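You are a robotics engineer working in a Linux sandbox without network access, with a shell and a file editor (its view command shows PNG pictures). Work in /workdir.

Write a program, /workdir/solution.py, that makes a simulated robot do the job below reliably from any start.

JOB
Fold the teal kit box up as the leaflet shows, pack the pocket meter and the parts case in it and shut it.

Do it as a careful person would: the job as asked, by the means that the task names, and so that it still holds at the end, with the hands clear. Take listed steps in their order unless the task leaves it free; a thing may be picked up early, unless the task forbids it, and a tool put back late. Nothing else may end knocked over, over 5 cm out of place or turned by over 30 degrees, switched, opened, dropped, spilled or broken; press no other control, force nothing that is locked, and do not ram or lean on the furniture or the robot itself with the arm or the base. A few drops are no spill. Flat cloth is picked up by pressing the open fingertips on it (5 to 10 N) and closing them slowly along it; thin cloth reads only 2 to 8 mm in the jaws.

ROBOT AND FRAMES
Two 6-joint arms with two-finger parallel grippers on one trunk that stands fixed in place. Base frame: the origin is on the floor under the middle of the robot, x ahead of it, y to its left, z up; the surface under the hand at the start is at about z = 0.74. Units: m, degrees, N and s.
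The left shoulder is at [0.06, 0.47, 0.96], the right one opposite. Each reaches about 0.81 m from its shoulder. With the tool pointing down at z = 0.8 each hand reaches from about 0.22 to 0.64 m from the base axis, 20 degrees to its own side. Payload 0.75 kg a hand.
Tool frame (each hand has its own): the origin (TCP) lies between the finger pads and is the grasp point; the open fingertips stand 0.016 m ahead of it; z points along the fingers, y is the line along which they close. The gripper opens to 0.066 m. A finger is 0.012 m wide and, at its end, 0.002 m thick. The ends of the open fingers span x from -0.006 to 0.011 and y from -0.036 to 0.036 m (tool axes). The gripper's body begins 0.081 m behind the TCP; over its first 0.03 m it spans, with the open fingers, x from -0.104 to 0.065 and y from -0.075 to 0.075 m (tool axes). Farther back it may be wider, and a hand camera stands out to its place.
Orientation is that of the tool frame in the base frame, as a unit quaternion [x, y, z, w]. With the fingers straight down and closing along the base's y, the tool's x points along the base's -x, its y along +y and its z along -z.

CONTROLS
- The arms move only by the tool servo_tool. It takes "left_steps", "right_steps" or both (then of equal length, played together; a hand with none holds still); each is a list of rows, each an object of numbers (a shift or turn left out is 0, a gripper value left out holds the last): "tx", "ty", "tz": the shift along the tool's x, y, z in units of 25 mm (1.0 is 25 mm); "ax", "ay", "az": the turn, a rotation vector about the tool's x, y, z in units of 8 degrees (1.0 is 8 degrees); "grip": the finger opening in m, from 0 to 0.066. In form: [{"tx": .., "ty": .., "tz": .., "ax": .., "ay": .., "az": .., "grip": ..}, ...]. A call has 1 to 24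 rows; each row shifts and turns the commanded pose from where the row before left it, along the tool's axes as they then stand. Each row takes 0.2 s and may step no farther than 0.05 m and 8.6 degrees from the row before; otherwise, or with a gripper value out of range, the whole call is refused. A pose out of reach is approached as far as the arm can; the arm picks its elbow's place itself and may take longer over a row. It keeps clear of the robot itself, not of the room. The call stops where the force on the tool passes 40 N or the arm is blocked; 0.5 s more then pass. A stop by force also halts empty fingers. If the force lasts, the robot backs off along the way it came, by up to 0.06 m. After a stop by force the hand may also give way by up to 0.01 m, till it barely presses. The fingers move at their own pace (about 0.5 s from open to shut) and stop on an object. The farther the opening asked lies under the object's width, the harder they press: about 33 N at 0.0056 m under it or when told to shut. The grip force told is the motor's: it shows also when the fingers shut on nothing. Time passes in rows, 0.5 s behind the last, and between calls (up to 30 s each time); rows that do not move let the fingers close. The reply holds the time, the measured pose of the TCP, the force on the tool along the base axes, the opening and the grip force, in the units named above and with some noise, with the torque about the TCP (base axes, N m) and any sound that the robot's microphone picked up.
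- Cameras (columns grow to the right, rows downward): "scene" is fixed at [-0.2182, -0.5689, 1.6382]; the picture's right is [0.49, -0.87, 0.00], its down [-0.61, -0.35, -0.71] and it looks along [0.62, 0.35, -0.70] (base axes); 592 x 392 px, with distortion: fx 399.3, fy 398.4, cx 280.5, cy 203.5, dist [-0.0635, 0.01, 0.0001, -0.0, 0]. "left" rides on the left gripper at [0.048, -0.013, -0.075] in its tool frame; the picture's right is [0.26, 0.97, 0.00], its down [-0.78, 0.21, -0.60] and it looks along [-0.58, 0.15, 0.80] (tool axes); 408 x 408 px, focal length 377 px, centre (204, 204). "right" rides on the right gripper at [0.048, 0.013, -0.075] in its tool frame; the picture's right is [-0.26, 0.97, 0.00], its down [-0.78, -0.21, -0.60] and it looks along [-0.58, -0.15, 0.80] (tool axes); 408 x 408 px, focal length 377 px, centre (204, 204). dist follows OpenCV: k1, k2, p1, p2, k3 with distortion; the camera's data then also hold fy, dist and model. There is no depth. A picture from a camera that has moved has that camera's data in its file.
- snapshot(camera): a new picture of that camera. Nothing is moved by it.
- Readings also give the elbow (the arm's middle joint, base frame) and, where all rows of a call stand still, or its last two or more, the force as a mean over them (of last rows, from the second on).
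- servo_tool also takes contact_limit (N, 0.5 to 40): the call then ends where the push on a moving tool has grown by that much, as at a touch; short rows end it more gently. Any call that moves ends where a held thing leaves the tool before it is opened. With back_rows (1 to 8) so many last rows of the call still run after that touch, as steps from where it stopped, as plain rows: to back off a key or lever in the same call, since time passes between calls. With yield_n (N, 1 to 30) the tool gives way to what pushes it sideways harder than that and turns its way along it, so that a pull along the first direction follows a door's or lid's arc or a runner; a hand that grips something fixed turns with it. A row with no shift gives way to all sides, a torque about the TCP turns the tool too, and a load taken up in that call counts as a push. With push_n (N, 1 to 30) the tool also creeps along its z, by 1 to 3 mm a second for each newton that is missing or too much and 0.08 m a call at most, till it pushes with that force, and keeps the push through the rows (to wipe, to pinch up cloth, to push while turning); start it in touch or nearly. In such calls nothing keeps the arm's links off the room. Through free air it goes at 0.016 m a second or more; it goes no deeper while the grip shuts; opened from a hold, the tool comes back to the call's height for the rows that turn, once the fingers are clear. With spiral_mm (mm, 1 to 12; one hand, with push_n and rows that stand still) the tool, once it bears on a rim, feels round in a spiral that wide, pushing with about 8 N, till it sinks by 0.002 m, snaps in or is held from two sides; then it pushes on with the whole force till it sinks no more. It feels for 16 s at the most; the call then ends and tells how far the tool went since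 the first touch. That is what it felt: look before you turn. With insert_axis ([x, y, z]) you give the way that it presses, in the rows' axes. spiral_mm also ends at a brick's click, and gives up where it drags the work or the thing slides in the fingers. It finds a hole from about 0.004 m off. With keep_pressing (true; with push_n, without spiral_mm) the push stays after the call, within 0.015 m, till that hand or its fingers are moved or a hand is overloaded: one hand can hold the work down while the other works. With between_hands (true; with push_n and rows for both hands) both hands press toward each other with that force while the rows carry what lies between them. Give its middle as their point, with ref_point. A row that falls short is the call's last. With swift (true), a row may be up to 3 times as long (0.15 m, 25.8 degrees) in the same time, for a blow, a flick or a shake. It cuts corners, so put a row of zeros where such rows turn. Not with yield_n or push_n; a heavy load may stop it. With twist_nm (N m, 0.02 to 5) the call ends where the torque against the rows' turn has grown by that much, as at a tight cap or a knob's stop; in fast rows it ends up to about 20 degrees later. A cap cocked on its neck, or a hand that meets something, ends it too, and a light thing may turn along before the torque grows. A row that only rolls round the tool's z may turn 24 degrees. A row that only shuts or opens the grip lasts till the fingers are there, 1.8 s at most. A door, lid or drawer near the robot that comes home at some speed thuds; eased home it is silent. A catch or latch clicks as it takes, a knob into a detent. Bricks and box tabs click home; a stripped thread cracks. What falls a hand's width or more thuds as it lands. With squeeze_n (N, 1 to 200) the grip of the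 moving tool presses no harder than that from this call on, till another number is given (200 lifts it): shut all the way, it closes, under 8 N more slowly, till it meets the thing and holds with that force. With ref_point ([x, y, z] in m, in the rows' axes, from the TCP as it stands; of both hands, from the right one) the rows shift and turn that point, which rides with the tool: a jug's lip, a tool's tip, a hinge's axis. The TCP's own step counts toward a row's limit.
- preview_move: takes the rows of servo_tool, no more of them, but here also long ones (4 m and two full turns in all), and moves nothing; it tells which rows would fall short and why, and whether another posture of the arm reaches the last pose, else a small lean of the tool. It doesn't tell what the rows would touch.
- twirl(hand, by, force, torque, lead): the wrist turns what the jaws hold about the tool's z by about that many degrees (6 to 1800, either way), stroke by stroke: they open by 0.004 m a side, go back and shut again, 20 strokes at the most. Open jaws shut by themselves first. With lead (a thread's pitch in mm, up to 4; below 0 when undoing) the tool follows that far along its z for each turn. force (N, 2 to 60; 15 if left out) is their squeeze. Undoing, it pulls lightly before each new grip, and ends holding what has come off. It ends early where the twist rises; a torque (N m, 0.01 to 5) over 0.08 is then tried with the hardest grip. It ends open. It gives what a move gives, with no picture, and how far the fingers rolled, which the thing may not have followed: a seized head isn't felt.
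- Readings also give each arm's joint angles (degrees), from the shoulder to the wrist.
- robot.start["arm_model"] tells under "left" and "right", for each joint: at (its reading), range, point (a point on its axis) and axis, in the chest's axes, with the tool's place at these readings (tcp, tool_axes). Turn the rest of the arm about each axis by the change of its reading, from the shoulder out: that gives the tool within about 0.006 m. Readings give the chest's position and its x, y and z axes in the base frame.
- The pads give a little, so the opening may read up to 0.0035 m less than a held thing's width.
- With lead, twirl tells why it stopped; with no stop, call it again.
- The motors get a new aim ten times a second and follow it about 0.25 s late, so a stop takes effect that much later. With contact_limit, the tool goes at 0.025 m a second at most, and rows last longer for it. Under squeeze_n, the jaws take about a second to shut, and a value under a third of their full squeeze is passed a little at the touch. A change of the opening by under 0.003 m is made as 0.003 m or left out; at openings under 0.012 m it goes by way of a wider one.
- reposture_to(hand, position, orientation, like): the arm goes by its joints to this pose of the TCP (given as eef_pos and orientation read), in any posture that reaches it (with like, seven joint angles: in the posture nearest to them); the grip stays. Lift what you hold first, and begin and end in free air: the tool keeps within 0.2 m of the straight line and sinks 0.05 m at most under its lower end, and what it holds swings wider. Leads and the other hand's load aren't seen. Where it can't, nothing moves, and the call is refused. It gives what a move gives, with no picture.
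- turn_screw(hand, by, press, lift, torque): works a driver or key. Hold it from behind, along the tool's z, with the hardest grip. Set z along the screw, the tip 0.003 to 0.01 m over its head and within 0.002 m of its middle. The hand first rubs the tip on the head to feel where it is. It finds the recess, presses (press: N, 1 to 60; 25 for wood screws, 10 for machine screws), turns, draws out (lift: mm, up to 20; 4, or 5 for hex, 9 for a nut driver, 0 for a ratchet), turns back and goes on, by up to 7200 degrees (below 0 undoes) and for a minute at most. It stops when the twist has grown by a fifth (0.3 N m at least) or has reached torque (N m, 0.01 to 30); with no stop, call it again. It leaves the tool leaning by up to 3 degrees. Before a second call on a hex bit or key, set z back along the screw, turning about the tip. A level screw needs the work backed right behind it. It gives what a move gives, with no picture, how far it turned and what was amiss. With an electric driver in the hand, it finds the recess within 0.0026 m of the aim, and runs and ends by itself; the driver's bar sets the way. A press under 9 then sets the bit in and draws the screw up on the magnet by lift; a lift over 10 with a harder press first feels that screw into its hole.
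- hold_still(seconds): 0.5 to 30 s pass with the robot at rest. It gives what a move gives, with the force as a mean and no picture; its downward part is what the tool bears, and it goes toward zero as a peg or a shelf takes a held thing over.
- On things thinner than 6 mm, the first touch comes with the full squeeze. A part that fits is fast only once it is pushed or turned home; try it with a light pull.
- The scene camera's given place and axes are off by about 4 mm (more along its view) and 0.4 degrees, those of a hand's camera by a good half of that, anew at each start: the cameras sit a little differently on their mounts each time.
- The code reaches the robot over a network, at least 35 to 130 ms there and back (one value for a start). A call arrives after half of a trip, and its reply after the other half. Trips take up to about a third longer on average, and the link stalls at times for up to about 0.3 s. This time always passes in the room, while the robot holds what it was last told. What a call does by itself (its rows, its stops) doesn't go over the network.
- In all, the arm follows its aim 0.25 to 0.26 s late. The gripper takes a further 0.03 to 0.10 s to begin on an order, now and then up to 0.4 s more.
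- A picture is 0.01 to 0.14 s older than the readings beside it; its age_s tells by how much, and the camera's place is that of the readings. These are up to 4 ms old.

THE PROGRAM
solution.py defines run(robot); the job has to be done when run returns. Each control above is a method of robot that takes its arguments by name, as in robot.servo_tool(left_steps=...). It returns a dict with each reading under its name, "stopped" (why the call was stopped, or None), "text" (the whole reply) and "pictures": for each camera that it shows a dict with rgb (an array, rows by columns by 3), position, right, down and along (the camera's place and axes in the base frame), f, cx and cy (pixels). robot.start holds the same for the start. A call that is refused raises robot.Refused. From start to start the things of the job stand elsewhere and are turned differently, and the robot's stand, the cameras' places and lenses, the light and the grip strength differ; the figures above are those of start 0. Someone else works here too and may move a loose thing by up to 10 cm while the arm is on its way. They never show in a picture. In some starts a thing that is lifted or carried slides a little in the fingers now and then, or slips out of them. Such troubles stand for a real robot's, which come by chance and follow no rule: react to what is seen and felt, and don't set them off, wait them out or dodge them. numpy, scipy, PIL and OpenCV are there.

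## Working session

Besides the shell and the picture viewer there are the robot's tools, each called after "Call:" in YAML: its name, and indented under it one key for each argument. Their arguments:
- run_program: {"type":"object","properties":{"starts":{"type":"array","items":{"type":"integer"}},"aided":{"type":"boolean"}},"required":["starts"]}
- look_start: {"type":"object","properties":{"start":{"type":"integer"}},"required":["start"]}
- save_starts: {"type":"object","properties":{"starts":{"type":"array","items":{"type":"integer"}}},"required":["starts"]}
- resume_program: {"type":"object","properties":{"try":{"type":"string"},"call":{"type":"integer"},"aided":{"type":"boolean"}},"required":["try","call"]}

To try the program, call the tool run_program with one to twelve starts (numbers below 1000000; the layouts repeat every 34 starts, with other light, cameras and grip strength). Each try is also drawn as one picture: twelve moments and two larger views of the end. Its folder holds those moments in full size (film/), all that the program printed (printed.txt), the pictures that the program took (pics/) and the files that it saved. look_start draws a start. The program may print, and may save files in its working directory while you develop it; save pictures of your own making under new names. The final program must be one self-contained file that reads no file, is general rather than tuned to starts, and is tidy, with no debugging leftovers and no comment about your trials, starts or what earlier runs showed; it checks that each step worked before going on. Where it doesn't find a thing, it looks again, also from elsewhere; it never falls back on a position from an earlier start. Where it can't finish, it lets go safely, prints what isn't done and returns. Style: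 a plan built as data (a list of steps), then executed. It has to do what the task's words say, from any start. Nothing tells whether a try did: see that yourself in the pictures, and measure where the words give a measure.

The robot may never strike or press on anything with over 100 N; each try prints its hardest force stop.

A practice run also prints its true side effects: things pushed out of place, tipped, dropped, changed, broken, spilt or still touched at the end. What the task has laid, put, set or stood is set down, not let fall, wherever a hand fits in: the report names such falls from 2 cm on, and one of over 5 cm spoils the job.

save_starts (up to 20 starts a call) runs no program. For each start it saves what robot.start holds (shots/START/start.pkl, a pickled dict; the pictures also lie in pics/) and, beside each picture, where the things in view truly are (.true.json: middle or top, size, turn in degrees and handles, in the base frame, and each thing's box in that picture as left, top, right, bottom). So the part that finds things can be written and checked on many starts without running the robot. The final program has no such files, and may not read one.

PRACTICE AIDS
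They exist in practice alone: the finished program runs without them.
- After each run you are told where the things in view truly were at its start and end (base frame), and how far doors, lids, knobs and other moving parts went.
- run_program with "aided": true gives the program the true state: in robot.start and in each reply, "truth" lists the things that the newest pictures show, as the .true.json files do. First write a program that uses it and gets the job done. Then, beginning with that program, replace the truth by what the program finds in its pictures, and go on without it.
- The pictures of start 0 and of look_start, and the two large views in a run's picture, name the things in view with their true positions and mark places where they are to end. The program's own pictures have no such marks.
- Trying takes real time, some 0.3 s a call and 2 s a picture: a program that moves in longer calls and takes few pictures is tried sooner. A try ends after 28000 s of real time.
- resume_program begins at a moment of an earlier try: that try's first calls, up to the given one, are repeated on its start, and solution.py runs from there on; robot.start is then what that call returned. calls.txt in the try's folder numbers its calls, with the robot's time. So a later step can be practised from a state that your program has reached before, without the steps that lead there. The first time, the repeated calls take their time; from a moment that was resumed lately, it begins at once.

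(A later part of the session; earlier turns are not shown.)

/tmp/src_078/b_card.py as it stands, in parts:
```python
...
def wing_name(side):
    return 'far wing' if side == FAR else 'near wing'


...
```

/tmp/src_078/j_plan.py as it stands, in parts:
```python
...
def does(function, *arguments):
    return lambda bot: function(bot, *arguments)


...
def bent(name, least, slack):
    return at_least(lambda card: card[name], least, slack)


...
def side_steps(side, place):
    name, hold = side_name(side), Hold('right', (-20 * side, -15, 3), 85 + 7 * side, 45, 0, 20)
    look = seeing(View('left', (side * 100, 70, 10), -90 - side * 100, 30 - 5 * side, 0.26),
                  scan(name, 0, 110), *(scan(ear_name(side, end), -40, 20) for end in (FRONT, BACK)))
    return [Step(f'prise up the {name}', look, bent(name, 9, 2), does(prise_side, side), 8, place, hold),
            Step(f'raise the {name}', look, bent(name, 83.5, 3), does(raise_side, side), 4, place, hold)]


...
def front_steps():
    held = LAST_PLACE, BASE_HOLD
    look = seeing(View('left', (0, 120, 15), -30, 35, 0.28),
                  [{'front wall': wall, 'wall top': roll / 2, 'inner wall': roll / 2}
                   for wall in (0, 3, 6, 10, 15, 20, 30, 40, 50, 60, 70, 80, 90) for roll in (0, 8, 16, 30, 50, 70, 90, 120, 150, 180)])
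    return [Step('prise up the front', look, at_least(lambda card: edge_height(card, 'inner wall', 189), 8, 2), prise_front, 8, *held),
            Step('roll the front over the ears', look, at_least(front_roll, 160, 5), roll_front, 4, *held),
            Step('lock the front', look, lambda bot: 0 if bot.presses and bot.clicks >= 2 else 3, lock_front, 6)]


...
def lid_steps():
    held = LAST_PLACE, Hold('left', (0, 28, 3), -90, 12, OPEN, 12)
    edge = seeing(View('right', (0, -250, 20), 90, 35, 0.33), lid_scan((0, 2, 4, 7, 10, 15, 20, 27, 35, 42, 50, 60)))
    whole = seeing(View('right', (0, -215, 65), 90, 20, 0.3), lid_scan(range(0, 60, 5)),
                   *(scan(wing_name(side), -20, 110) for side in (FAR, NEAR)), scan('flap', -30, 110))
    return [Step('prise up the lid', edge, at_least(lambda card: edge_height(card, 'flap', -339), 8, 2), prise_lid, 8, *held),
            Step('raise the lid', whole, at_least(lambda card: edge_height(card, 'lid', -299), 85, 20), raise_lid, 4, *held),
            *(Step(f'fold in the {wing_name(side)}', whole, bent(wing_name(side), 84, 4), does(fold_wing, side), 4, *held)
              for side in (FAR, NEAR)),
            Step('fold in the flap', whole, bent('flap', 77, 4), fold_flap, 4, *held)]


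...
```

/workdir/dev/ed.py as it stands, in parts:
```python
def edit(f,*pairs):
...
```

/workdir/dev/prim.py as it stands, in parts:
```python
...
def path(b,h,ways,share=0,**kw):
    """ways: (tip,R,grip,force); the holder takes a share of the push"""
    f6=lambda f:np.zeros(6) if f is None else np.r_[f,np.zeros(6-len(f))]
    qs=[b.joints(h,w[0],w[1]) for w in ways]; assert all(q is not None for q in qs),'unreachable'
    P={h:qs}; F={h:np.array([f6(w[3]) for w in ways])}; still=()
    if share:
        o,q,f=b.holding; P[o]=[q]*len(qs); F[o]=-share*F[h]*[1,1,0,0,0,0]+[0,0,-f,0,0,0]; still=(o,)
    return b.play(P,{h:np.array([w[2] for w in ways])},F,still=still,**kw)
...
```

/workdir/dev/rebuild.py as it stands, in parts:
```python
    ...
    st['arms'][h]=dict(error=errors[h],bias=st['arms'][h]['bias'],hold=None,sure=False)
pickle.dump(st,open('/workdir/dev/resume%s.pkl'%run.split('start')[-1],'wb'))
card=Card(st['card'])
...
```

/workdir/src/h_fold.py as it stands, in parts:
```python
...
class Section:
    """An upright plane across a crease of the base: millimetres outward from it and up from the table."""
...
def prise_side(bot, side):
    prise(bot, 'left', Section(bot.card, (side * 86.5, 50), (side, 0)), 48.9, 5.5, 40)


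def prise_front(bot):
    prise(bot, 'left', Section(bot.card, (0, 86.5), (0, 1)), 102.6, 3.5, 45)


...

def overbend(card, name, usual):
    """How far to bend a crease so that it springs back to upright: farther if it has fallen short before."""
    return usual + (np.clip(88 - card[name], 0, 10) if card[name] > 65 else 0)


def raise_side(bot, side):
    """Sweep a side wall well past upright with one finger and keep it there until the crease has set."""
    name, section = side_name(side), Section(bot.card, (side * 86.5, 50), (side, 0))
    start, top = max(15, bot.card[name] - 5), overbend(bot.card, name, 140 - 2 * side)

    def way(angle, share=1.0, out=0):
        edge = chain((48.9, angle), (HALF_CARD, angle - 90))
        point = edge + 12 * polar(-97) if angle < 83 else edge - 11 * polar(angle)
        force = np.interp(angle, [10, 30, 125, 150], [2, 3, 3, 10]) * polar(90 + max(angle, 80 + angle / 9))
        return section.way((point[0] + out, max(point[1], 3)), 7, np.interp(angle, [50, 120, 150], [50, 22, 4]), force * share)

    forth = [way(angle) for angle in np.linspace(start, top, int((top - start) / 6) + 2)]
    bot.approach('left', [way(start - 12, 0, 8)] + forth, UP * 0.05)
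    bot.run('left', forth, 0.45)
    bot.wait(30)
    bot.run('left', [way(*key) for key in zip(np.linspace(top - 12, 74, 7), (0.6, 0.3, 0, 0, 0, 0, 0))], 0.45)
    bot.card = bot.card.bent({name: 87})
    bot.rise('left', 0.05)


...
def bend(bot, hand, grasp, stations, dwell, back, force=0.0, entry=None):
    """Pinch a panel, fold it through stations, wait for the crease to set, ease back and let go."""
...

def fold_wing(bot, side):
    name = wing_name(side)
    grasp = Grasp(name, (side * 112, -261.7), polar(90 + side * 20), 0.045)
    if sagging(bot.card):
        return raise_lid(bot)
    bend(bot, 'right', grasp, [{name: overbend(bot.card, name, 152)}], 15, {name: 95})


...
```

```bash
cd /workdir; rm -f dev/opt.txt; cat dev/ed.py; python3 - <<'E'
import sys; sys.path.insert(0,'/workdir/dev')
from ed import edit
edit('h_fold.py',
("""Section(bot.card, (side * 86.5, 50), (side, 0)), 48.9, 5.5, 40)""","""Section(bot.card, (side * 86.5, 10), (side, 0)), 48.9, 6.5, 40)"""),
("""102.6, 3.5, 45)""","""102.6, 5, 45)"""),
('''def overbend(card, name, usual):
    """How far to bend a crease so that it springs back to upright: farther if it has fallen short before."""
    return usual + (np.clip(88 - card[name], 0, 10) if card[name] > 65 else 0)''',
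'''def overbend(card, name, usual, wanted=88):
    """How far to bend a crease so that it springs back to a wanted angle: farther if it has fallen short before."""
    return usual + (np.clip(wanted - card[name], 0, 10) if card[name] > 65 else 0)'''),
("""overbend(bot.card, name, 140 - 2 * side)""","""overbend(bot.card, name, 140 - 2 * side, 85)"""),
("""    bend(bot, 'right', grasp, [{name: overbend(bot.card, name, 152)}], 15, {name: 95})""",
"""    bend(bot, 'right', grasp, [{name: overbend(bot.card, name, 161, 91)}], 15, {name: 98})"""),
('''def fold_wing(bot, side):
''','''def fold_wing(bot, side):
    """Fold a wing a little past square, so that it will clear the side wall."""
'''))
edit('j_plan.py',
("does(prise_side, side), 8, place, hold)","does(prise_side, side), 20, place, hold)"),
("prise_front, 8, *held)","prise_front, 20, *held)"),
("prise_lid, 8, *held)","prise_lid, 20, *held)"),
("bent(wing_name(side), 84, 4)","bent(wing_name(side), 88, 6)"))
E
diff -r src /tmp/src_078; cat mk; ./mk; python3 dev/fake.py 28 0 | tail -40
```

```text
def edit(f,*pairs):
    p=f if f.startswith('/') else '/workdir/src/'+f; s=open(p).read()
    for a,b in pairs:
        if isinstance(a,tuple):
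            i=s.index(a[0]); j=s.index(a[1],i) if a[1] else len(s); s=s[:i]+b+s[j:]
        else:
            assert s.count(a)==1,(f,a,s.count(a)); s=s.replace(a,b)
    open(p,'w').write(s)
diff -r src/h_fold.py /tmp/src_078/h_fold.py
99c99
<     prise(bot, 'left', Section(bot.card, (side * 86.5, 10), (side, 0)), 48.9, 6.5, 40)
---
>     prise(bot, 'left', Section(bot.card, (side * 86.5, 50), (side, 0)), 48.9, 5.5, 40)
103c103
<     prise(bot, 'left', Section(bot.card, (0, 86.5), (0, 1)), 102.6, 5, 45)
---
>     prise(bot, 'left', Section(bot.card, (0, 86.5), (0, 1)), 102.6, 3.5, 45)
110,112c110,112
< def overbend(card, name, usual, wanted=88):
<     """How far to bend a crease so that it springs back to a wanted angle: farther if it has fallen short before."""
<     return usual + (np.clip(wanted - card[name], 0, 10) if card[name] > 65 else 0)
---
> def overbend(card, name, usual):
>     """How far to bend a crease so that it springs back to upright: farther if it has fallen short before."""
>     return usual + (np.clip(88 - card[name], 0, 10) if card[name] > 65 else 0)
118c118
<     start, top = max(15, bot.card[name] - 5), overbend(bot.card, name, 140 - 2 * side, 85)
---
>     start, top = max(15, bot.card[name] - 5), overbend(bot.card, name, 140 - 2 * side)
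188d187
<     """Fold a wing a little past square, so that it will clear the side wall."""
193c192
<     bend(bot, 'right', grasp, [{name: overbend(bot.card, name, 161, 91)}], 15, {name: 98})
---
>     bend(bot, 'right', grasp, [{name: overbend(bot.card, name, 152)}], 15, {name: 95})
diff -r src/j_plan.py /tmp/src_078/j_plan.py
52c52
<     return [Step(f'prise up the {name}', look, bent(name, 9, 2), does(prise_side, side), 20, place, hold),
---
>     return [Step(f'prise up the {name}', look, bent(name, 9, 2), does(prise_side, side), 8, place, hold),
67c67
<     return [Step('prise up the front', look, at_least(lambda card: edge_height(card, 'inner wall', 189), 8, 2), prise_front, 20, *held),
---
>     return [Step('prise up the front', look, at_least(lambda card: edge_height(card, 'inner wall', 189), 8, 2), prise_front, 8, *held),
81c81
<     return [Step('prise up the lid', edge, at_least(lambda card: edge_height(card, 'flap', -339), 8, 2), prise_lid, 20, *held),
---
>     return [Step('prise up the lid', edge, at_least(lambda card: edge_height(card, 'flap', -339), 8, 2), prise_lid, 8, *held),
83c83
<             *(Step(f'fold in the {wing_name(side)}', whole, bent(wing_name(side), 88, 6), does(fold_wing, side), 4, *held)
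---
>             *(Step(f'fold in the {wing_name(side)}', whole, bent(wing_name(side), 84, 4), does(fold_wing, side), 4, *held)
#!/bin/bash
# mk [clean]: build solution.py, with the debug layer unless clean
cd /workdir; cat src/[a-j]_*.py > solution.py
[ "$1" = clean ] || cat dev/debug.py >> solution.py
python3 -c "import ast;ast.parse(open('solution.py').read())"; wc -l solution.py
1931 solution.py
== start 0
    3 put the pocket meter out of the way [ 0.44  0.3  27.  ] [0.52 0.38 0.  ] 0
      24 fold in the near wing tight right -7 (-8, 'joint', (47, -6, 147, 84, 9, 6)) ['fold_wing', 'bend', 'run'] [ 0.318 -0.195  0.858]
   time 973 calls 300
```

Call:
run_program:
  starts: [22,28,25,1,3,5,7,9,11,13,15,17]
  aided: true

```text
start 22: the program ran to its end; ended at 1224 s after 418 calls; force stops 0; side effects: none; picture: runs/082_start22/film.png
truly, at the start (base frame, m): teal kit box middle [0.378, -0.025, 0.741], turned 174.0 degrees; pocket meter middle [0.336, 0.341, 0.748], turned 86.0 degrees; teal kit box inside top [0.378, -0.027, 0.743], turned 174.0 degrees; parts case middle [0.464, -0.384, 0.748], turned 91.0 degrees; teal kit box right front ear middle [0.28, 0.099, 0.741], turned to -0.0 degrees (shut 90.0, open 0.0); teal kit box back wall middle [0.365, -0.135, 0.741], turned to -0.0 degrees (shut 90.0, open 0.0); teal kit box wall top middle [0.393, 0.113, 0.741], turned to -0.0 degrees (shut 90.0, open 0.0); teal kit box inner wall middle [0.396, 0.141, 0.741], turned to -0.0 degrees (shut 90.0, open 0.0); teal kit box front wall middle [0.39, 0.086, 0.741], turned to -0.0 degrees (shut 90.0, open 0.0); teal kit box right back ear middle [0.255, -0.123, 0.741], turned to 0.0 degrees (shut 90.0, open 0.0); teal kit box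 lid middle [0.354, -0.241, 0.741], turned to 0.0 degrees (shut 90.0, open 0.0); teal kit box right lid wing middle [0.253, -0.233, 0.741], turned to 0.0 degrees (shut 90.0, open 0.0); teal kit box right side middle [0.267, -0.013, 0.741], turned to 0.0 degrees (shut 90.0, open 0.0); teal kit box left back ear middle [0.476, -0.147, 0.741], turned to 0.0 degrees (shut 90.0, open 0.0); teal kit box left lid wing middle [0.454, -0.255, 0.741], turned to 0.0 degrees (shut 90.0, open 0.0); teal kit box left front ear middle [0.501, 0.075, 0.741], turned to -0.0 degrees (shut 90.0, open 0.0)
truly, at the end (base frame, m): teal kit box middle [0.369, 0.017, 0.741], turned -180.0 degrees; pocket meter middle [0.366, 0.048, 0.751], turned -90.0 degrees; teal kit box inside top [0.369, 0.015, 0.743], turned -180.0 degrees; parts case middle [0.372, -0.022, 0.751], turned -90.0 degrees; orange pulley middle [0.401, 0.525, 0.762], turned 180.0 degrees; teal kit box wall top middle [0.368, 0.1, 0.791], turned to 89.7 degrees (shut 90.0, open 0.0); teal kit box front wall middle [0.368, 0.103, 0.766], turned to 89.4 degrees (shut 90.0, open 0.0); teal kit box lid flap middle [0.369, 0.092, 0.773], turned to 87.8 degrees (shut 90.0, open 0.0); teal kit box back wall middle [0.369, -0.071, 0.766], turned to 87.3 degrees (shut 90.0, open 0.0); teal kit box right back ear middle [0.31, -0.067, 0.766], turned to 89.4 degrees (shut 90.0, open 0.0); teal kit box left back ear middle [0.428, -0.067, 0.766], turned to 89.4 degrees (shut 90.0, open 0.0); teal kit box lid middle [0.369, 0.009, 0.792], turned to 91.6 degrees (shut 90.0, open 0.0); teal kit box right lid wing middle [0.286, 0.013, 0.773], turned to 88.5 degrees (shut 90.0, open 0.0); teal kit box right side middle [0.282, 0.016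, 0.766], turned to 89.9 degrees (shut 90.0, open 0.0); teal kit box left side middle [0.455, 0.017, 0.766], turned to 89.5 degrees (shut 90.0, open 0.0)
truly, parts that move: teal kit box right front ear turns from 90 (shut) to 0 (open) degrees: -0 at the start, -42.8 to 151.3 on the way, 89.6 at the end; teal kit box back wall turns from 90 (shut) to 0 (open) degrees: -0 at the start, -1 to 90.5 on the way, 87.3 at the end; teal kit box wall top turns from 90 (shut) to 0 (open) degrees: -0 at the start, -0.4 to 98.2 on the way, 89.7 at the end; teal kit box inner wall turns from 90 (shut) to 0 (open) degrees: -0 at the start, -0.1 to 109.1 on the way, 89.4 at the end; teal kit box front wall turns from 90 (shut) to 0 (open) degrees: -0 at the start, -6.1 to 90.6 on the way, 89.4 at the end; teal kit box right back ear turns from 90 (shut) to 0 (open) degrees: 0 at the start, -42.8 to 152.8 on the way, 89.4 at the end; teal kit box lid turns from 90 (shut) to 0 (open) degrees: 0 at the start, -4.6 to 92 on the way, 91.6 at the end; teal kit box right lid wing turns from 90 (shut) to 0 (open) degrees: 0 at the start, 0 to 148.5 on the way, 88.5 at the end

start 28: the program ran to its end; ended at 1194 s after 430 calls; force stops 0; side effects: none; picture: runs/082_start28/film.png
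truly, at the start (base frame, m): teal kit box middle [0.451, 0.035, 0.741], turned 153.0 degrees; pocket meter middle [0.473, 0.393, 0.748], turned -63.0 degrees; teal kit box inside top [0.45, 0.033, 0.743], turned 153.0 degrees; parts case middle [0.456, -0.332, 0.748], turned -71.0 degrees; teal kit box back wall middle [0.4, -0.064, 0.741], turned to -0.0 degrees (shut 90.0, open 0.0); teal kit box lid middle [0.352, -0.159, 0.741], turned to 0.0 degrees (shut 90.0, open 0.0); teal kit box right lid wing middle [0.26, -0.116, 0.741], turned to 0.0 degrees (shut 90.0, open 0.0); teal kit box right back ear middle [0.301, -0.013, 0.741], turned to 0.0 degrees (shut 90.0, open 0.0); teal kit box right side middle [0.352, 0.085, 0.741], turned to 0.0 degrees (shut 90.0, open 0.0); teal kit box left lid wing middle [0.44, -0.208, 0.741], turned to 0.0 degrees (shut 90.0, open 0.0); teal kit box right front ear middle [0.403, 0.185, 0.741], turned to -0.0 degrees (shut 90.0, open 0.0); teal kit box lid flap middle [0.305, -0.249, 0.741], turned to 0.0 degrees (shut 90.0, open 0.0); teal kit box left back ear middle [0.499, -0.114, 0.741], turned to 0.0 degrees (shut 90.0, open 0.0); teal kit box front wall middle [0.501, 0.134, 0.741], turned to -0.0 degrees (shut 90.0, open 0.0); teal kit box left side middle [0.55, -0.016, 0.741], turned to 0.0 degrees (shut 90.0, open 0.0); teal kit box wall top middle [0.514, 0.159, 0.741], turned to -0.0 degrees (shut 90.0, open 0.0)
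truly, at the end (base frame, m): teal kit box middle [0.376, 0.02, 0.741], turned 180.0 degrees; pocket meter middle [0.376, 0.049, 0.751], turned 90.0 degrees; teal kit box inside top [0.376, 0.018, 0.743], turned 180.0 degrees; parts case middle [0.376, -0.019, 0.751], turned -90.0 degrees; orange pulley middle [0.401, 0.525, 0.762], turned 180.0 degrees; teal kit box wall top middle [0.377, 0.103, 0.791], turned to 89.3 degrees (shut 90.0, open 0.0); pulley rest middle [0.4, 0.525, 0.745], turned -90.0 degrees; teal kit box front wall middle [0.377, 0.106, 0.766], turned to 89.4 degrees (shut 90.0, open 0.0); teal kit box back wall middle [0.376, -0.068, 0.766], turned to 87.3 degrees (shut 90.0, open 0.0); teal kit box right back ear middle [0.316, -0.063, 0.766], turned to 89.4 degrees (shut 90.0, open 0.0); teal kit box left back ear middle [0.435, -0.064, 0.766], turned to 89.4 degrees (shut 90.0, open 0.0); blue thumb nut middle [0.35, 0.61, 0.747], turned -90.0 degrees; white bearing cap middle [0.439, 0.617, 0.762], turned -90.0 degrees; teal kit box lid middle [0.376, 0.012, 0.792], turned to 91.6 degrees (shut 90.0, open 0.0); teal kit box right lid wing middle [0.294, 0.017, 0.773], turned to 88.2 degrees (shut 90.0, open 0.0); teal kit box right side middle [0.29, 0.02, 0.766], turned to 89.7 degrees (shut 90.0, open 0.0)
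truly, parts that move: teal kit box back wall turns from 90 (shut) to 0 (open) degrees: -0 at the start, -1.1 to 90.5 on the way, 87.3 at the end; teal kit box lid turns from 90 (shut) to 0 (open) degrees: 0 at the start, -11.2 to 92 on the way, 91.6 at the end; teal kit box right lid wing turns from 90 (shut) to 0 (open) degrees: 0 at the start, 0 to 147.9 on the way, 88.2 at the end; teal kit box right back ear turns from 90 (shut) to 0 (open) degrees: 0 at the start, -29.2 to 150.6 on the way, 89.4 at the end; teal kit box right side turns from 90 (shut) to 0 (open) degrees: 0 at the start, 0 to 147.1 on the way, 89.7 at the end; teal kit box left lid wing turns from 90 (shut) to 0 (open) degrees: 0 at the start, 0 to 148.1 on the way, 88.2 at the end; teal kit box right front ear turns from 90 (shut) to 0 (open) degrees: -0 at the start, -29.3 to 152.7 on the way, 89.6 at the end; teal kit box lid flap turns from 90 (shut) to 0 (open) degrees: 0 at the start, -16.9 to 138.4 on the way, 87.8 at the end

start 25: the program ran to its end; ended at 1223 s after 433 calls; force stops 0; side effects: none; picture: runs/082_start25/film.png
truly, at the start (base frame, m): teal kit box middle [0.29, 0.16, 0.742], turned 173.0 degrees; pocket meter middle [0.382, 0.427, 0.748], turned 102.0 degrees; teal kit box inside top [0.29, 0.159, 0.743], turned 173.0 degrees; parts case middle [0.382, -0.233, 0.748], turned -48.0 degrees; teal kit box lid middle [0.266, -0.055, 0.741], turned to 0.1 degrees (shut 90.0, open 0.0); teal kit box back wall middle [0.278, 0.05, 0.742], turned to -0.1 degrees (shut 90.0, open 0.0); teal kit box left lid wing middle [0.366, -0.07, 0.741], turned to 0.0 degrees (shut 90.0, open 0.0); teal kit box left back ear middle [0.388, 0.038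, 0.742], turned to -0.0 degrees (shut 90.0, open 0.0); teal kit box wall top middle [0.306, 0.299, 0.742], turned to 0.0 degrees (shut 90.0, open 0.0); teal kit box front wall middle [0.303, 0.271, 0.742], turned to 0.0 degrees (shut 90.0, open 0.0); teal kit box inner wall middle [0.309, 0.326, 0.742], turned to 0.0 degrees (shut 90.0, open 0.0); teal kit box lid flap middle [0.254, -0.156, 0.741], turned to -0.0 degrees (shut 90.0, open 0.0); teal kit box left front ear middle [0.414, 0.26, 0.742], turned to 0.0 degrees (shut 90.0, open 0.0); teal kit box left side middle [0.401, 0.148, 0.742], turned to -0.0 degrees (shut 90.0, open 0.0); box leaflet middle [0.631, -0.039, 0.873], turned -80.0 degrees; orange pulley middle [0.301, 0.575, 0.762], turned 180.0 degrees
truly, at the end (base frame, m): teal kit box middle [0.371, 0.013, 0.741], turned -179.0 degrees; pocket meter middle [0.37, 0.041, 0.751], turned -89.0 degrees; teal kit box inside top [0.371, 0.012, 0.743], turned -179.0 degrees; parts case middle [0.374, -0.028, 0.751], turned -89.0 degrees; teal kit box wall top middle [0.37, 0.097, 0.791], turned to 89.6 degrees (shut 90.0, open 0.0); teal kit box front wall middle [0.37, 0.1, 0.766], turned to 89.4 degrees (shut 90.0, open 0.0); teal kit box inner wall middle [0.37, 0.093, 0.766], turned to 89.6 degrees (shut 90.0, open 0.0); orange pulley middle [0.301, 0.575, 0.762], turned 180.0 degrees; teal kit box right back ear middle [0.313, -0.071, 0.766], turned to 89.4 degrees (shut 90.0, open 0.0); teal kit box back wall middle [0.372, -0.074, 0.766], turned to 87.3 degrees (shut 90.0, open 0.0); pulley rest middle [0.3, 0.575, 0.745], turned -90.0 degrees; teal kit box left back ear middle [0.431, -0.07, 0.766], turned to 89.4 degrees (shut 90.0, open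 0.0); teal kit box lid middle [0.371, 0.006, 0.792], turned to 91.9 degrees (shut 90.0, open 0.0); teal kit box right lid wing middle [0.289, 0.009, 0.773], turned to 88.2 degrees (shut 90.0, open 0.0); teal kit box right side middle [0.284, 0.012, 0.766], turned to 89.5 degrees (shut 90.0, open 0.0); white bearing cap middle [0.339, 0.667, 0.762], turned -90.0 degrees
truly, parts that move: teal kit box lid turns from 90 (shut) to 0 (open) degrees: 0.1 at the start, -5.8 to 92.3 on the way, 91.9 at the end; teal kit box back wall turns from 90 (shut) to 0 (open) degrees: -0.1 at the start, -1.2 to 90.5 on the way, 87.3 at the end; teal kit box left lid wing turns from 90 (shut) to 0 (open) degrees: 0 at the start, 0 to 148.8 on the way, 88.6 at the end; teal kit box left back ear turns from 90 (shut) to 0 (open) degrees: -0 at the start, -28.6 to 149.2 on the way, 89.4 at the end; teal kit box wall top turns from 90 (shut) to 0 (open) degrees: 0 at the start, -0.2 to 98 on the way, 89.6 at the end; teal kit box front wall turns from 90 (shut) to 0 (open) degrees: 0 at the start, -3 to 90.5 on the way, 89.4 at the end; teal kit box inner wall turns from 90 (shut) to 0 (open) degrees: 0 at the start, -0.1 to 109 on the way, 89.6 at the end; teal kit box lid flap turns from 90 (shut) to 0 (open) degrees: -0 at the start, -16.9 to 137 on the way, 87.6 at the end

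start 1: the program ran to its end; ended at 1244 s after 456 calls; force stops 0; side effects: none; picture: runs/082_start1/film.png
truly, at the start (base frame, m): teal kit box middle [0.402, -0.082, 0.742], turned -161.0 degrees; pocket meter middle [0.478, 0.291, 0.748], turned -125.0 degrees; teal kit box inside top [0.403, -0.084, 0.743], turned -161.0 degrees; parts case middle [0.403, -0.377, 0.751], turned -113.0 degrees; teal kit box wall top middle [0.357, 0.049, 0.741], turned to 0.0 degrees (shut 90.0, open 0.0); teal kit box inner wall middle [0.348, 0.075, 0.741], turned to 0.0 degrees (shut 90.0, open 0.0); teal kit box front wall middle [0.366, 0.023, 0.742], turned to 0.0 degrees (shut 90.0, open 0.0); teal kit box right back ear middle [0.333, -0.223, 0.741], turned to 0.0 degrees (shut 90.0, open 0.0); teal kit box back wall middle [0.439, -0.187, 0.741], turned to -0.0 degrees (shut 90.0, open 0.0); teal kit box right front ear middle [0.261, -0.012, 0.741], turned to 0.0 degrees (shut 90.0, open 0.0); teal kit box right side middle [0.297, -0.119, 0.741], turned to 0.0 degrees (shut 90.0, open 0.0); teal kit box left front ear middle [0.471, 0.06, 0.742], turned to -0.0 degrees (shut 90.0, open 0.0); teal kit box right lid wing middle [0.379, -0.324, 0.741], turned to -0.0 degrees (shut 90.0, open 0.0); teal kit box lid middle [0.473, -0.288, 0.741], turned to 0.0 degrees (shut 90.0, open 0.0); teal kit box left side middle [0.507, -0.046, 0.742], turned to -0.0 degrees (shut 90.0, open 0.0); teal kit box left back ear middle [0.543, -0.151, 0.742], turned to 0.0 degrees (shut 90.0, open 0.0)
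truly, at the end (base frame, m): teal kit box middle [0.365, 0.018, 0.741], turned 179.0 degrees; pocket meter middle [0.366, 0.05, 0.751], turned 89.0 degrees; teal kit box inside top [0.365, 0.017, 0.743], turned 179.0 degrees; parts case middle [0.366, -0.02, 0.751], turned -91.0 degrees; teal kit box wall top middle [0.367, 0.102, 0.791], turned to 86.5 degrees (shut 90.0, open 0.0); teal kit box front wall middle [0.367, 0.105, 0.766], turned to 89.4 degrees (shut 90.0, open 0.0); teal kit box inner wall middle [0.367, 0.098, 0.767], turned to 92.6 degrees (shut 90.0, open 0.0); teal kit box back wall middle [0.364, -0.069, 0.766], turned to 87.4 degrees (shut 90.0, open 0.0); teal kit box right back ear middle [0.304, -0.064, 0.766], turned to 89.4 degrees (shut 90.0, open 0.0); teal kit box left back ear middle [0.423, -0.066, 0.766], turned to 89.4 degrees (shut 90.0, open 0.0); teal kit box lid middle [0.365, 0.011, 0.79], turned to 93.0 degrees (shut 90.0, open 0.0); teal kit box right side middle [0.279, 0.02, 0.766], turned to 89.6 degrees (shut 90.0, open 0.0); teal kit box right lid wing middle [0.283, 0.016, 0.771], turned to 88.8 degrees (shut 90.0, open 0.0); teal kit box left side middle [0.452, 0.017, 0.766], turned to 89.6 degrees (shut 90.0, open 0.0)
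truly, parts that move: teal kit box wall top turns from 90 (shut) to 0 (open) degrees: 0 at the start, -0.3 to 98.1 on the way, 86.5 at the end; teal kit box inner wall turns from 90 (shut) to 0 (open) degrees: 0 at the start, -1.6 to 109.5 on the way, 92.6 at the end; teal kit box front wall turns from 90 (shut) to 0 (open) degrees: 0 at the start, -1.1 to 90.5 on the way, 89.4 at the end; teal kit box right back ear turns from 90 (shut) to 0 (open) degrees: 0 at the start, -27.9 to 151.8 on the way, 89.4 at the end; teal kit box back wall turns from 90 (shut) to 0 (open) degrees: -0 at the start, -2.7 to 90.5 on the way, 87.4 at the end; teal kit box right front ear turns from 90 (shut) to 0 (open) degrees: 0 at the start, -27.9 to 152.2 on the way, 89.6 at the end; teal kit box right side turns from 90 (shut) to 0 (open) degrees: 0 at the start, 0 to 146.3 on the way, 89.6 at the end; teal kit box left front ear turns from 90 (shut) to 0 (open) degrees: -0 at the start, -25 to 150.6 on the way, 89.6 at the end

start 3: the program ran to its end; ended at 1132 s after 400 calls; force stops 0; side effects: none; picture: runs/082_start3/film.png
truly, at the start (base frame, m): teal kit box middle [0.354, 0.154, 0.741], turned -168.0 degrees; pocket meter middle [0.407, 0.42, 0.748], turned 84.0 degrees; teal kit box inside top [0.354, 0.153, 0.743], turned -168.0 degrees; teal kit box lid middle [0.398, -0.058, 0.741], turned to 0.0 degrees (shut 90.0, open 0.0); teal kit box right lid wing middle [0.3, -0.082, 0.741], turned to 0.0 degrees (shut 90.0, open 0.0); teal kit box back wall middle [0.376, 0.045, 0.741], turned to -0.0 degrees (shut 90.0, open 0.0); teal kit box right back ear middle [0.268, 0.023, 0.741], turned to 0.0 degrees (shut 90.0, open 0.0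); teal kit box lid flap middle [0.418, -0.158, 0.741], turned to 0.0 degrees (shut 90.0, open 0.0); teal kit box left lid wing middle [0.497, -0.041, 0.741], turned to 0.0 degrees (shut 90.0, open 0.0); teal kit box left back ear middle [0.485, 0.069, 0.741], turned to 0.0 degrees (shut 90.0, open 0.0); teal kit box left front ear middle [0.44, 0.287, 0.741], turned to -0.0 degrees (shut 90.0, open 0.0); teal kit box inner wall middle [0.32, 0.318, 0.741], turned to 0.0 degrees (shut 90.0, open 0.0); teal kit box wall top middle [0.325, 0.291, 0.741], turned to -0.0 degrees (shut 90.0, open 0.0); teal kit box right side middle [0.245, 0.132, 0.741], turned to 0.0 degrees (shut 90.0, open 0.0); teal kit box front wall middle [0.331, 0.263, 0.741], turned to -0.0 degrees (shut 90.0, open 0.0); box leaflet middle [0.658, 0.028, 0.873], turned -101.0 degrees
truly, at the end (base frame, m): teal kit box middle [0.371, 0.02, 0.741], turned 179.0 degrees; pocket meter middle [0.371, 0.05, 0.751], turned -91.0 degrees; teal kit box inside top [0.371, 0.018, 0.743], turned 179.0 degrees; parts case middle [0.369, -0.019, 0.751], turned 89.0 degrees; teal kit box wall top middle [0.373, 0.103, 0.791], turned to 89.0 degrees (shut 90.0, open 0.0); teal kit box front wall middle [0.373, 0.106, 0.766], turned to 89.4 degrees (shut 90.0, open 0.0); teal kit box inner wall middle [0.373, 0.099, 0.766], turned to 90.2 degrees (shut 90.0, open 0.0); orange pulley middle [0.301, 0.575, 0.762], turned 180.0 degrees; teal kit box back wall middle [0.369, -0.068, 0.766], turned to 87.3 degrees (shut 90.0, open 0.0); pulley rest middle [0.3, 0.575, 0.745], turned -90.0 degrees; teal kit box right back ear middle [0.31, -0.063, 0.766], turned to 89.4 degrees (shut 90.0, open 0.0); teal kit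 box left back ear middle [0.429, -0.065, 0.766], turned to 89.4 degrees (shut 90.0, open 0.0); teal kit box lid middle [0.371, 0.012, 0.792], turned to 91.3 degrees (shut 90.0, open 0.0); teal kit box right lid wing middle [0.289, 0.018, 0.773], turned to 88.5 degrees (shut 90.0, open 0.0); teal kit box right side middle [0.284, 0.021, 0.766], turned to 89.5 degrees (shut 90.0, open 0.0); white bearing cap middle [0.339, 0.667, 0.762], turned -90.0 degrees
truly, parts that move: teal kit box lid turns from 90 (shut) to 0 (open) degrees: 0 at the start, -11.3 to 92.1 on the way, 91.3 at the end; teal kit box right lid wing turns from 90 (shut) to 0 (open) degrees: 0 at the start, 0 to 148.5 on the way, 88.5 at the end; teal kit box back wall turns from 90 (shut) to 0 (open) degrees: -0 at the start, -1.3 to 90.5 on the way, 87.3 at the end; teal kit box right back ear turns from 90 (shut) to 0 (open) degrees: 0 at the start, -26.3 to 151 on the way, 89.4 at the end; teal kit box lid flap turns from 90 (shut) to 0 (open) degrees: 0 at the start, -16.8 to 138.5 on the way, 88.1 at the end; teal kit box left lid wing turns from 90 (shut) to 0 (open) degrees: 0 at the start, -0.1 to 149.4 on the way, 89 at the end; teal kit box left back ear turns from 90 (shut) to 0 (open) degrees: 0 at the start, -27.9 to 149 on the way, 89.4 at the end; teal kit box left front ear turns from 90 (shut) to 0 (open) degrees: -0 at the start, -27.9 to 151 on the way, 89.6 at the end

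start 5: the program ran to its end; ended at 1150 s after 412 calls; force stops 0; side effects: none; picture: runs/082_start5/film.png
truly, at the start (base frame, m): teal kit box middle [0.342, -0.006, 0.741], turned 163.0 degrees; pocket meter middle [0.462, 0.326, 0.748], turned 92.0 degrees; parts case middle [0.43, -0.354, 0.748], turned 90.0 degrees; teal kit box inner wall middle [0.392, 0.153, 0.741], turned to -0.0 degrees (shut 90.0, open 0.0); teal kit box wall top middle [0.384, 0.127, 0.741], turned to -0.0 degrees (shut 90.0, open 0.0); teal kit box front wall middle [0.376, 0.1, 0.741], turned to -0.0 degrees (shut 90.0, open 0.0); teal kit box left front ear middle [0.482, 0.068, 0.741], turned to -0.0 degrees (shut 90.0, open 0.0); teal kit box back wall middle [0.309, -0.112, 0.741], turned to -0.0 degrees (shut 90.0, open 0.0); teal kit box left back ear middle [0.415, -0.145, 0.741], turned to 0.0 degrees (shut 90.0, open 0.0); teal kit box lid middle [0.277, -0.213, 0.741], turned to 0.0 degrees (shut 90.0, open 0.0); teal kit box left lid wing middle [0.372, -0.247, 0.741], turned to 0.0 degrees (shut 90.0, open 0.0); teal kit box right back ear middle [0.203, -0.078, 0.741], turned to 0.0 degrees (shut 90.0, open 0.0); teal kit box right side middle [0.236, 0.027, 0.741], turned to 0.0 degrees (shut 90.0, open 0.0); teal kit box left side middle [0.448, -0.039, 0.741], turned to 0.0 degrees (shut 90.0, open 0.0); teal kit box right lid wing middle [0.18, -0.186, 0.741], turned to 0.0 degrees (shut 90.0, open 0.0); teal kit box lid flap middle [0.247, -0.31, 0.741], turned to 0.0 degrees (shut 90.0, open 0.0)
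truly, at the end (base frame, m): teal kit box middle [0.371, 0.017, 0.741], turned 179.0 degrees; pocket meter middle [0.372, 0.047, 0.751], turned 89.0 degrees; teal kit box inside top [0.371, 0.015, 0.743], turned 179.0 degrees; parts case middle [0.374, -0.025, 0.751], turned 89.0 degrees; teal kit box wall top middle [0.373, 0.1, 0.791], turned to 90.5 degrees (shut 90.0, open 0.0); teal kit box front wall middle [0.373, 0.104, 0.766], turned to 89.4 degrees (shut 90.0, open 0.0); teal kit box inner wall middle [0.372, 0.096, 0.766], turned to 88.7 degrees (shut 90.0, open 0.0); teal kit box lid flap middle [0.372, 0.092, 0.772], turned to 87.4 degrees (shut 90.0, open 0.0); teal kit box back wall middle [0.37, -0.071, 0.766], turned to 87.4 degrees (shut 90.0, open 0.0); teal kit box right back ear middle [0.311, -0.066, 0.766], turned to 89.4 degrees (shut 90.0, open 0.0); teal kit box left back ear middle [0.429, -0.068, 0.766], turned to 89.4 degrees (shut 90.0, open 0.0); teal kit box lid middle [0.371, 0.01, 0.791], turned to 92.2 degrees (shut 90.0, open 0.0); teal kit box right lid wing middle [0.289, 0.014, 0.772], turned to 88.2 degrees (shut 90.0, open 0.0); teal kit box right side middle [0.285, 0.018, 0.766], turned to 89.5 degrees (shut 90.0, open 0.0); teal kit box left side middle [0.458, 0.015, 0.766], turned to 89.5 degrees (shut 90.0, open 0.0); box leaflet middle [0.696, -0.112, 0.873], turned -105.0 degrees
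truly, parts that move: teal kit box inner wall turns from 90 (shut) to 0 (open) degrees: -0 at the start, -0.1 to 109.4 on the way, 88.7 at the end; teal kit box wall top turns from 90 (shut) to 0 (open) degrees: -0 at the start, -0.2 to 98.1 on the way, 90.5 at the end; teal kit box front wall turns from 90 (shut) to 0 (open) degrees: -0 at the start, -1.7 to 90.6 on the way, 89.4 at the end; teal kit box left front ear turns from 90 (shut) to 0 (open) degrees: -0 at the start, -25.5 to 150.5 on the way, 89.6 at the end; teal kit box back wall turns from 90 (shut) to 0 (open) degrees: -0 at the start, -1.7 to 90.5 on the way, 87.4 at the end; teal kit box left back ear turns from 90 (shut) to 0 (open) degrees: 0 at the start, -25.4 to 151.5 on the way, 89.4 at the end; teal kit box lid turns from 90 (shut) to 0 (open) degrees: 0 at the start, -1.5 to 92.6 on the way, 92.2 at the end; teal kit box left lid wing turns from 90 (shut) to 0 (open) degrees: 0 at the start, 0 to 149.2 on the way, 88.8 at the end

start 7: the program ran to its end; ended at 1144 s after 391 calls; force stops 0; side effects: none; picture: runs/082_start7/film.png
truly, at the start (base frame, m): teal kit box middle [0.389, 0.043, 0.741], turned -160.0 degrees; pocket meter middle [0.345, 0.347, 0.748], turned 38.0 degrees; teal kit box inside top [0.39, 0.042, 0.743], turned -160.0 degrees; parts case middle [0.527, -0.348, 0.748], turned 2.0 degrees; teal kit box inner wall middle [0.333, 0.2, 0.741], turned to 0.0 degrees (shut 90.0, open 0.0); teal kit box wall top middle [0.342, 0.174, 0.741], turned to -0.0 degrees (shut 90.0, open 0.0); teal kit box right back ear middle [0.323, -0.098, 0.741], turned to 0.0 degrees (shut 90.0, open 0.0); teal kit box front wall middle [0.351, 0.148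, 0.741], turned to -0.0 degrees (shut 90.0, open 0.0); teal kit box right lid wing middle [0.37, -0.198, 0.741], turned to 0.0 degrees (shut 90.0, open 0.0); teal kit box left front ear middle [0.455, 0.187, 0.741], turned to -0.0 degrees (shut 90.0, open 0.0); teal kit box back wall middle [0.427, -0.061, 0.741], turned to -0.0 degrees (shut 90.0, open 0.0); teal kit box lid middle [0.464, -0.161, 0.741], turned to 0.0 degrees (shut 90.0, open 0.0); teal kit box right front ear middle [0.247, 0.111, 0.741], turned to -0.0 degrees (shut 90.0, open 0.0); teal kit box right side middle [0.285, 0.006, 0.741], turned to 0.0 degrees (shut 90.0, open 0.0); teal kit box left side middle [0.494, 0.081, 0.741], turned to 0.0 degrees (shut 90.0, open 0.0); teal kit box lid flap middle [0.498, -0.256, 0.741], turned to 0.0 degrees (shut 90.0, open 0.0)
truly, at the end (base frame, m): teal kit box middle [0.364, 0.017, 0.741], turned 177.0 degrees; pocket meter middle [0.363, 0.047, 0.751], turned 87.0 degrees; teal kit box inside top [0.364, 0.015, 0.743], turned 177.0 degrees; parts case middle [0.359, -0.024, 0.751], turned -92.0 degrees; orange pulley middle [0.401, 0.525, 0.762], turned 180.0 degrees; teal kit box wall top middle [0.368, 0.1, 0.791], turned to 90.2 degrees (shut 90.0, open 0.0); pulley rest middle [0.4, 0.525, 0.745], turned -90.0 degrees; teal kit box front wall middle [0.368, 0.103, 0.766], turned to 89.4 degrees (shut 90.0, open 0.0); teal kit box inner wall middle [0.368, 0.096, 0.766], turned to 88.9 degrees (shut 90.0, open 0.0); teal kit box back wall middle [0.36, -0.071, 0.766], turned to 87.6 degrees (shut 90.0, open 0.0); teal kit box right back ear middle [0.301, -0.064, 0.766], turned to 89.5 degrees (shut 90.0, open 0.0); teal kit box left back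 ear middle [0.419, -0.069, 0.766], turned to 89.7 degrees (shut 90.0, open 0.0); teal kit box lid middle [0.364, 0.01, 0.787], turned to 94.7 degrees (shut 90.0, open 0.0); teal kit box right side middle [0.277, 0.021, 0.766], turned to 89.7 degrees (shut 90.0, open 0.0); teal kit box right lid wing middle [0.282, 0.016, 0.768], turned to 89.2 degrees (shut 90.0, open 0.0); white bearing post middle [0.511, 0.617, 0.773], turned -90.0 degrees
truly, parts that move: teal kit box inner wall turns from 90 (shut) to 0 (open) degrees: 0 at the start, 0 to 109.5 on the way, 88.9 at the end; teal kit box wall top turns from 90 (shut) to 0 (open) degrees: -0 at the start, -0.2 to 97 on the way, 90.2 at the end; teal kit box right back ear turns from 90 (shut) to 0 (open) degrees: 0 at the start, -29.6 to 151.7 on the way, 89.5 at the end; teal kit box front wall turns from 90 (shut) to 0 (open) degrees: -0 at the start, -0.8 to 90.6 on the way, 89.4 at the end; teal kit box right lid wing turns from 90 (shut) to 0 (open) degrees: 0 at the start, 0 to 149.7 on the way, 89.2 at the end; teal kit box left front ear turns from 90 (shut) to 0 (open) degrees: -0 at the start, -27.9 to 149.5 on the way, 89.6 at the end; teal kit box back wall turns from 90 (shut) to 0 (open) degrees: -0 at the start, -2.4 to 90.5 on the way, 87.6 at the end; teal kit box lid turns from 90 (shut) to 0 (open) degrees: 0 at the start, -3.8 to 94.7 on the way, 94.7 at the end

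start 9: the program ran to its end; ended at 1190 s after 426 calls; force stops 0; side effects: none; picture: runs/082_start9/film.png
truly, at the start (base frame, m): teal kit box middle [0.324, 0.048, 0.741], turned 153.0 degrees; pocket meter middle [0.481, 0.353, 0.748], turned 127.0 degrees; parts case middle [0.442, -0.279, 0.748], turned 36.0 degrees; teal kit box left back ear middle [0.372, -0.101, 0.741], turned to 0.0 degrees (shut 90.0, open 0.0); teal kit box back wall middle [0.273, -0.05, 0.741], turned to -0.0 degrees (shut 90.0, open 0.0); teal kit box left side middle [0.423, -0.003, 0.741], turned to -0.0 degrees (shut 90.0, open 0.0); teal kit box inner wall middle [0.401, 0.196, 0.741], turned to -0.0 degrees (shut 90.0, open 0.0); teal kit box wall top middle [0.388, 0.172, 0.741], turned to -0.0 degrees (shut 90.0, open 0.0); teal kit box front wall middle [0.375, 0.147, 0.741], turned to -0.0 degrees (shut 90.0, open 0.0); teal kit box right front ear middle [0.277, 0.199, 0.741], turned to -0.0 degrees (shut 90.0, open 0.0); teal kit box left lid wing middle [0.312, -0.194, 0.741], turned to 0.0 degrees (shut 90.0, open 0.0); teal kit box lid middle [0.224, -0.145, 0.741], turned to 0.0 degrees (shut 90.0, open 0.0); teal kit box right side middle [0.225, 0.099, 0.741], turned to 0.0 degrees (shut 90.0, open 0.0); teal kit box left front ear middle [0.474, 0.097, 0.741], turned to -0.0 degrees (shut 90.0, open 0.0); box leaflet middle [0.669, -0.015, 0.873], turned -86.0 degrees; orange pulley middle [0.351, 0.525, 0.762], turned 180.0 degrees
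truly, at the end (base frame, m): teal kit box middle [0.365, 0.016, 0.741], turned 179.0 degrees; pocket meter middle [0.365, 0.047, 0.751], turned -91.0 degrees; teal kit box inside top [0.365, 0.015, 0.743], turned 179.0 degrees; parts case middle [0.365, -0.025, 0.751], turned 88.0 degrees; orange pulley middle [0.351, 0.525, 0.762], turned 180.0 degrees; teal kit box wall top middle [0.367, 0.1, 0.791], turned to 89.2 degrees (shut 90.0, open 0.0); pulley rest middle [0.35, 0.525, 0.745], turned -90.0 degrees; teal kit box front wall middle [0.367, 0.103, 0.766], turned to 89.4 degrees (shut 90.0, open 0.0); teal kit box back wall middle [0.363, -0.071, 0.766], turned to 87.3 degrees (shut 90.0, open 0.0); teal kit box right back ear middle [0.304, -0.066, 0.766], turned to 89.4 degrees (shut 90.0, open 0.0); teal kit box left back ear middle [0.422, -0.069, 0.766], turned to 89.4 degrees (shut 90.0, open 0.0); white bearing cap middle [0.389, 0.617, 0.762], turned -90.0 degrees; teal kit box lid middle [0.365, 0.009, 0.792], turned to 91.8 degrees (shut 90.0, open 0.0); white bearing post middle [0.461, 0.617, 0.773], turned -90.0 degrees; teal kit box right side middle [0.278, 0.019, 0.766], turned to 89.5 degrees (shut 90.0, open 0.0); teal kit box left side middle [0.452, 0.014, 0.766], turned to 89.5 degrees (shut 90.0, open 0.0)
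truly, parts that move: teal kit box left back ear turns from 90 (shut) to 0 (open) degrees: 0 at the start, -26.2 to 149.7 on the way, 89.4 at the end; teal kit box back wall turns from 90 (shut) to 0 (open) degrees: -0 at the start, -1 to 90.5 on the way, 87.3 at the end; teal kit box left side turns from 90 (shut) to 0 (open) degrees: -0 at the start, -0 to 145.5 on the way, 89.5 at the end; teal kit box inner wall turns from 90 (shut) to 0 (open) degrees: -0 at the start, -0.1 to 109.4 on the way, 90 at the end; teal kit box wall top turns from 90 (shut) to 0 (open) degrees: -0 at the start, -0.2 to 97.7 on the way, 89.2 at the end; teal kit box front wall turns from 90 (shut) to 0 (open) degrees: -0 at the start, -1.5 to 90.5 on the way, 89.4 at the end; teal kit box right front ear turns from 90 (shut) to 0 (open) degrees: -0 at the start, -28.8 to 152 on the way, 89.6 at the end; teal kit box left lid wing turns from 90 (shut) to 0 (open) degrees: 0 at the start, 0 to 148.6 on the way, 88.5 at the end

start 11: the program ran to its end; ended at 1221 s after 434 calls; force stops 0; side effects: none; picture: runs/082_start11/film.png
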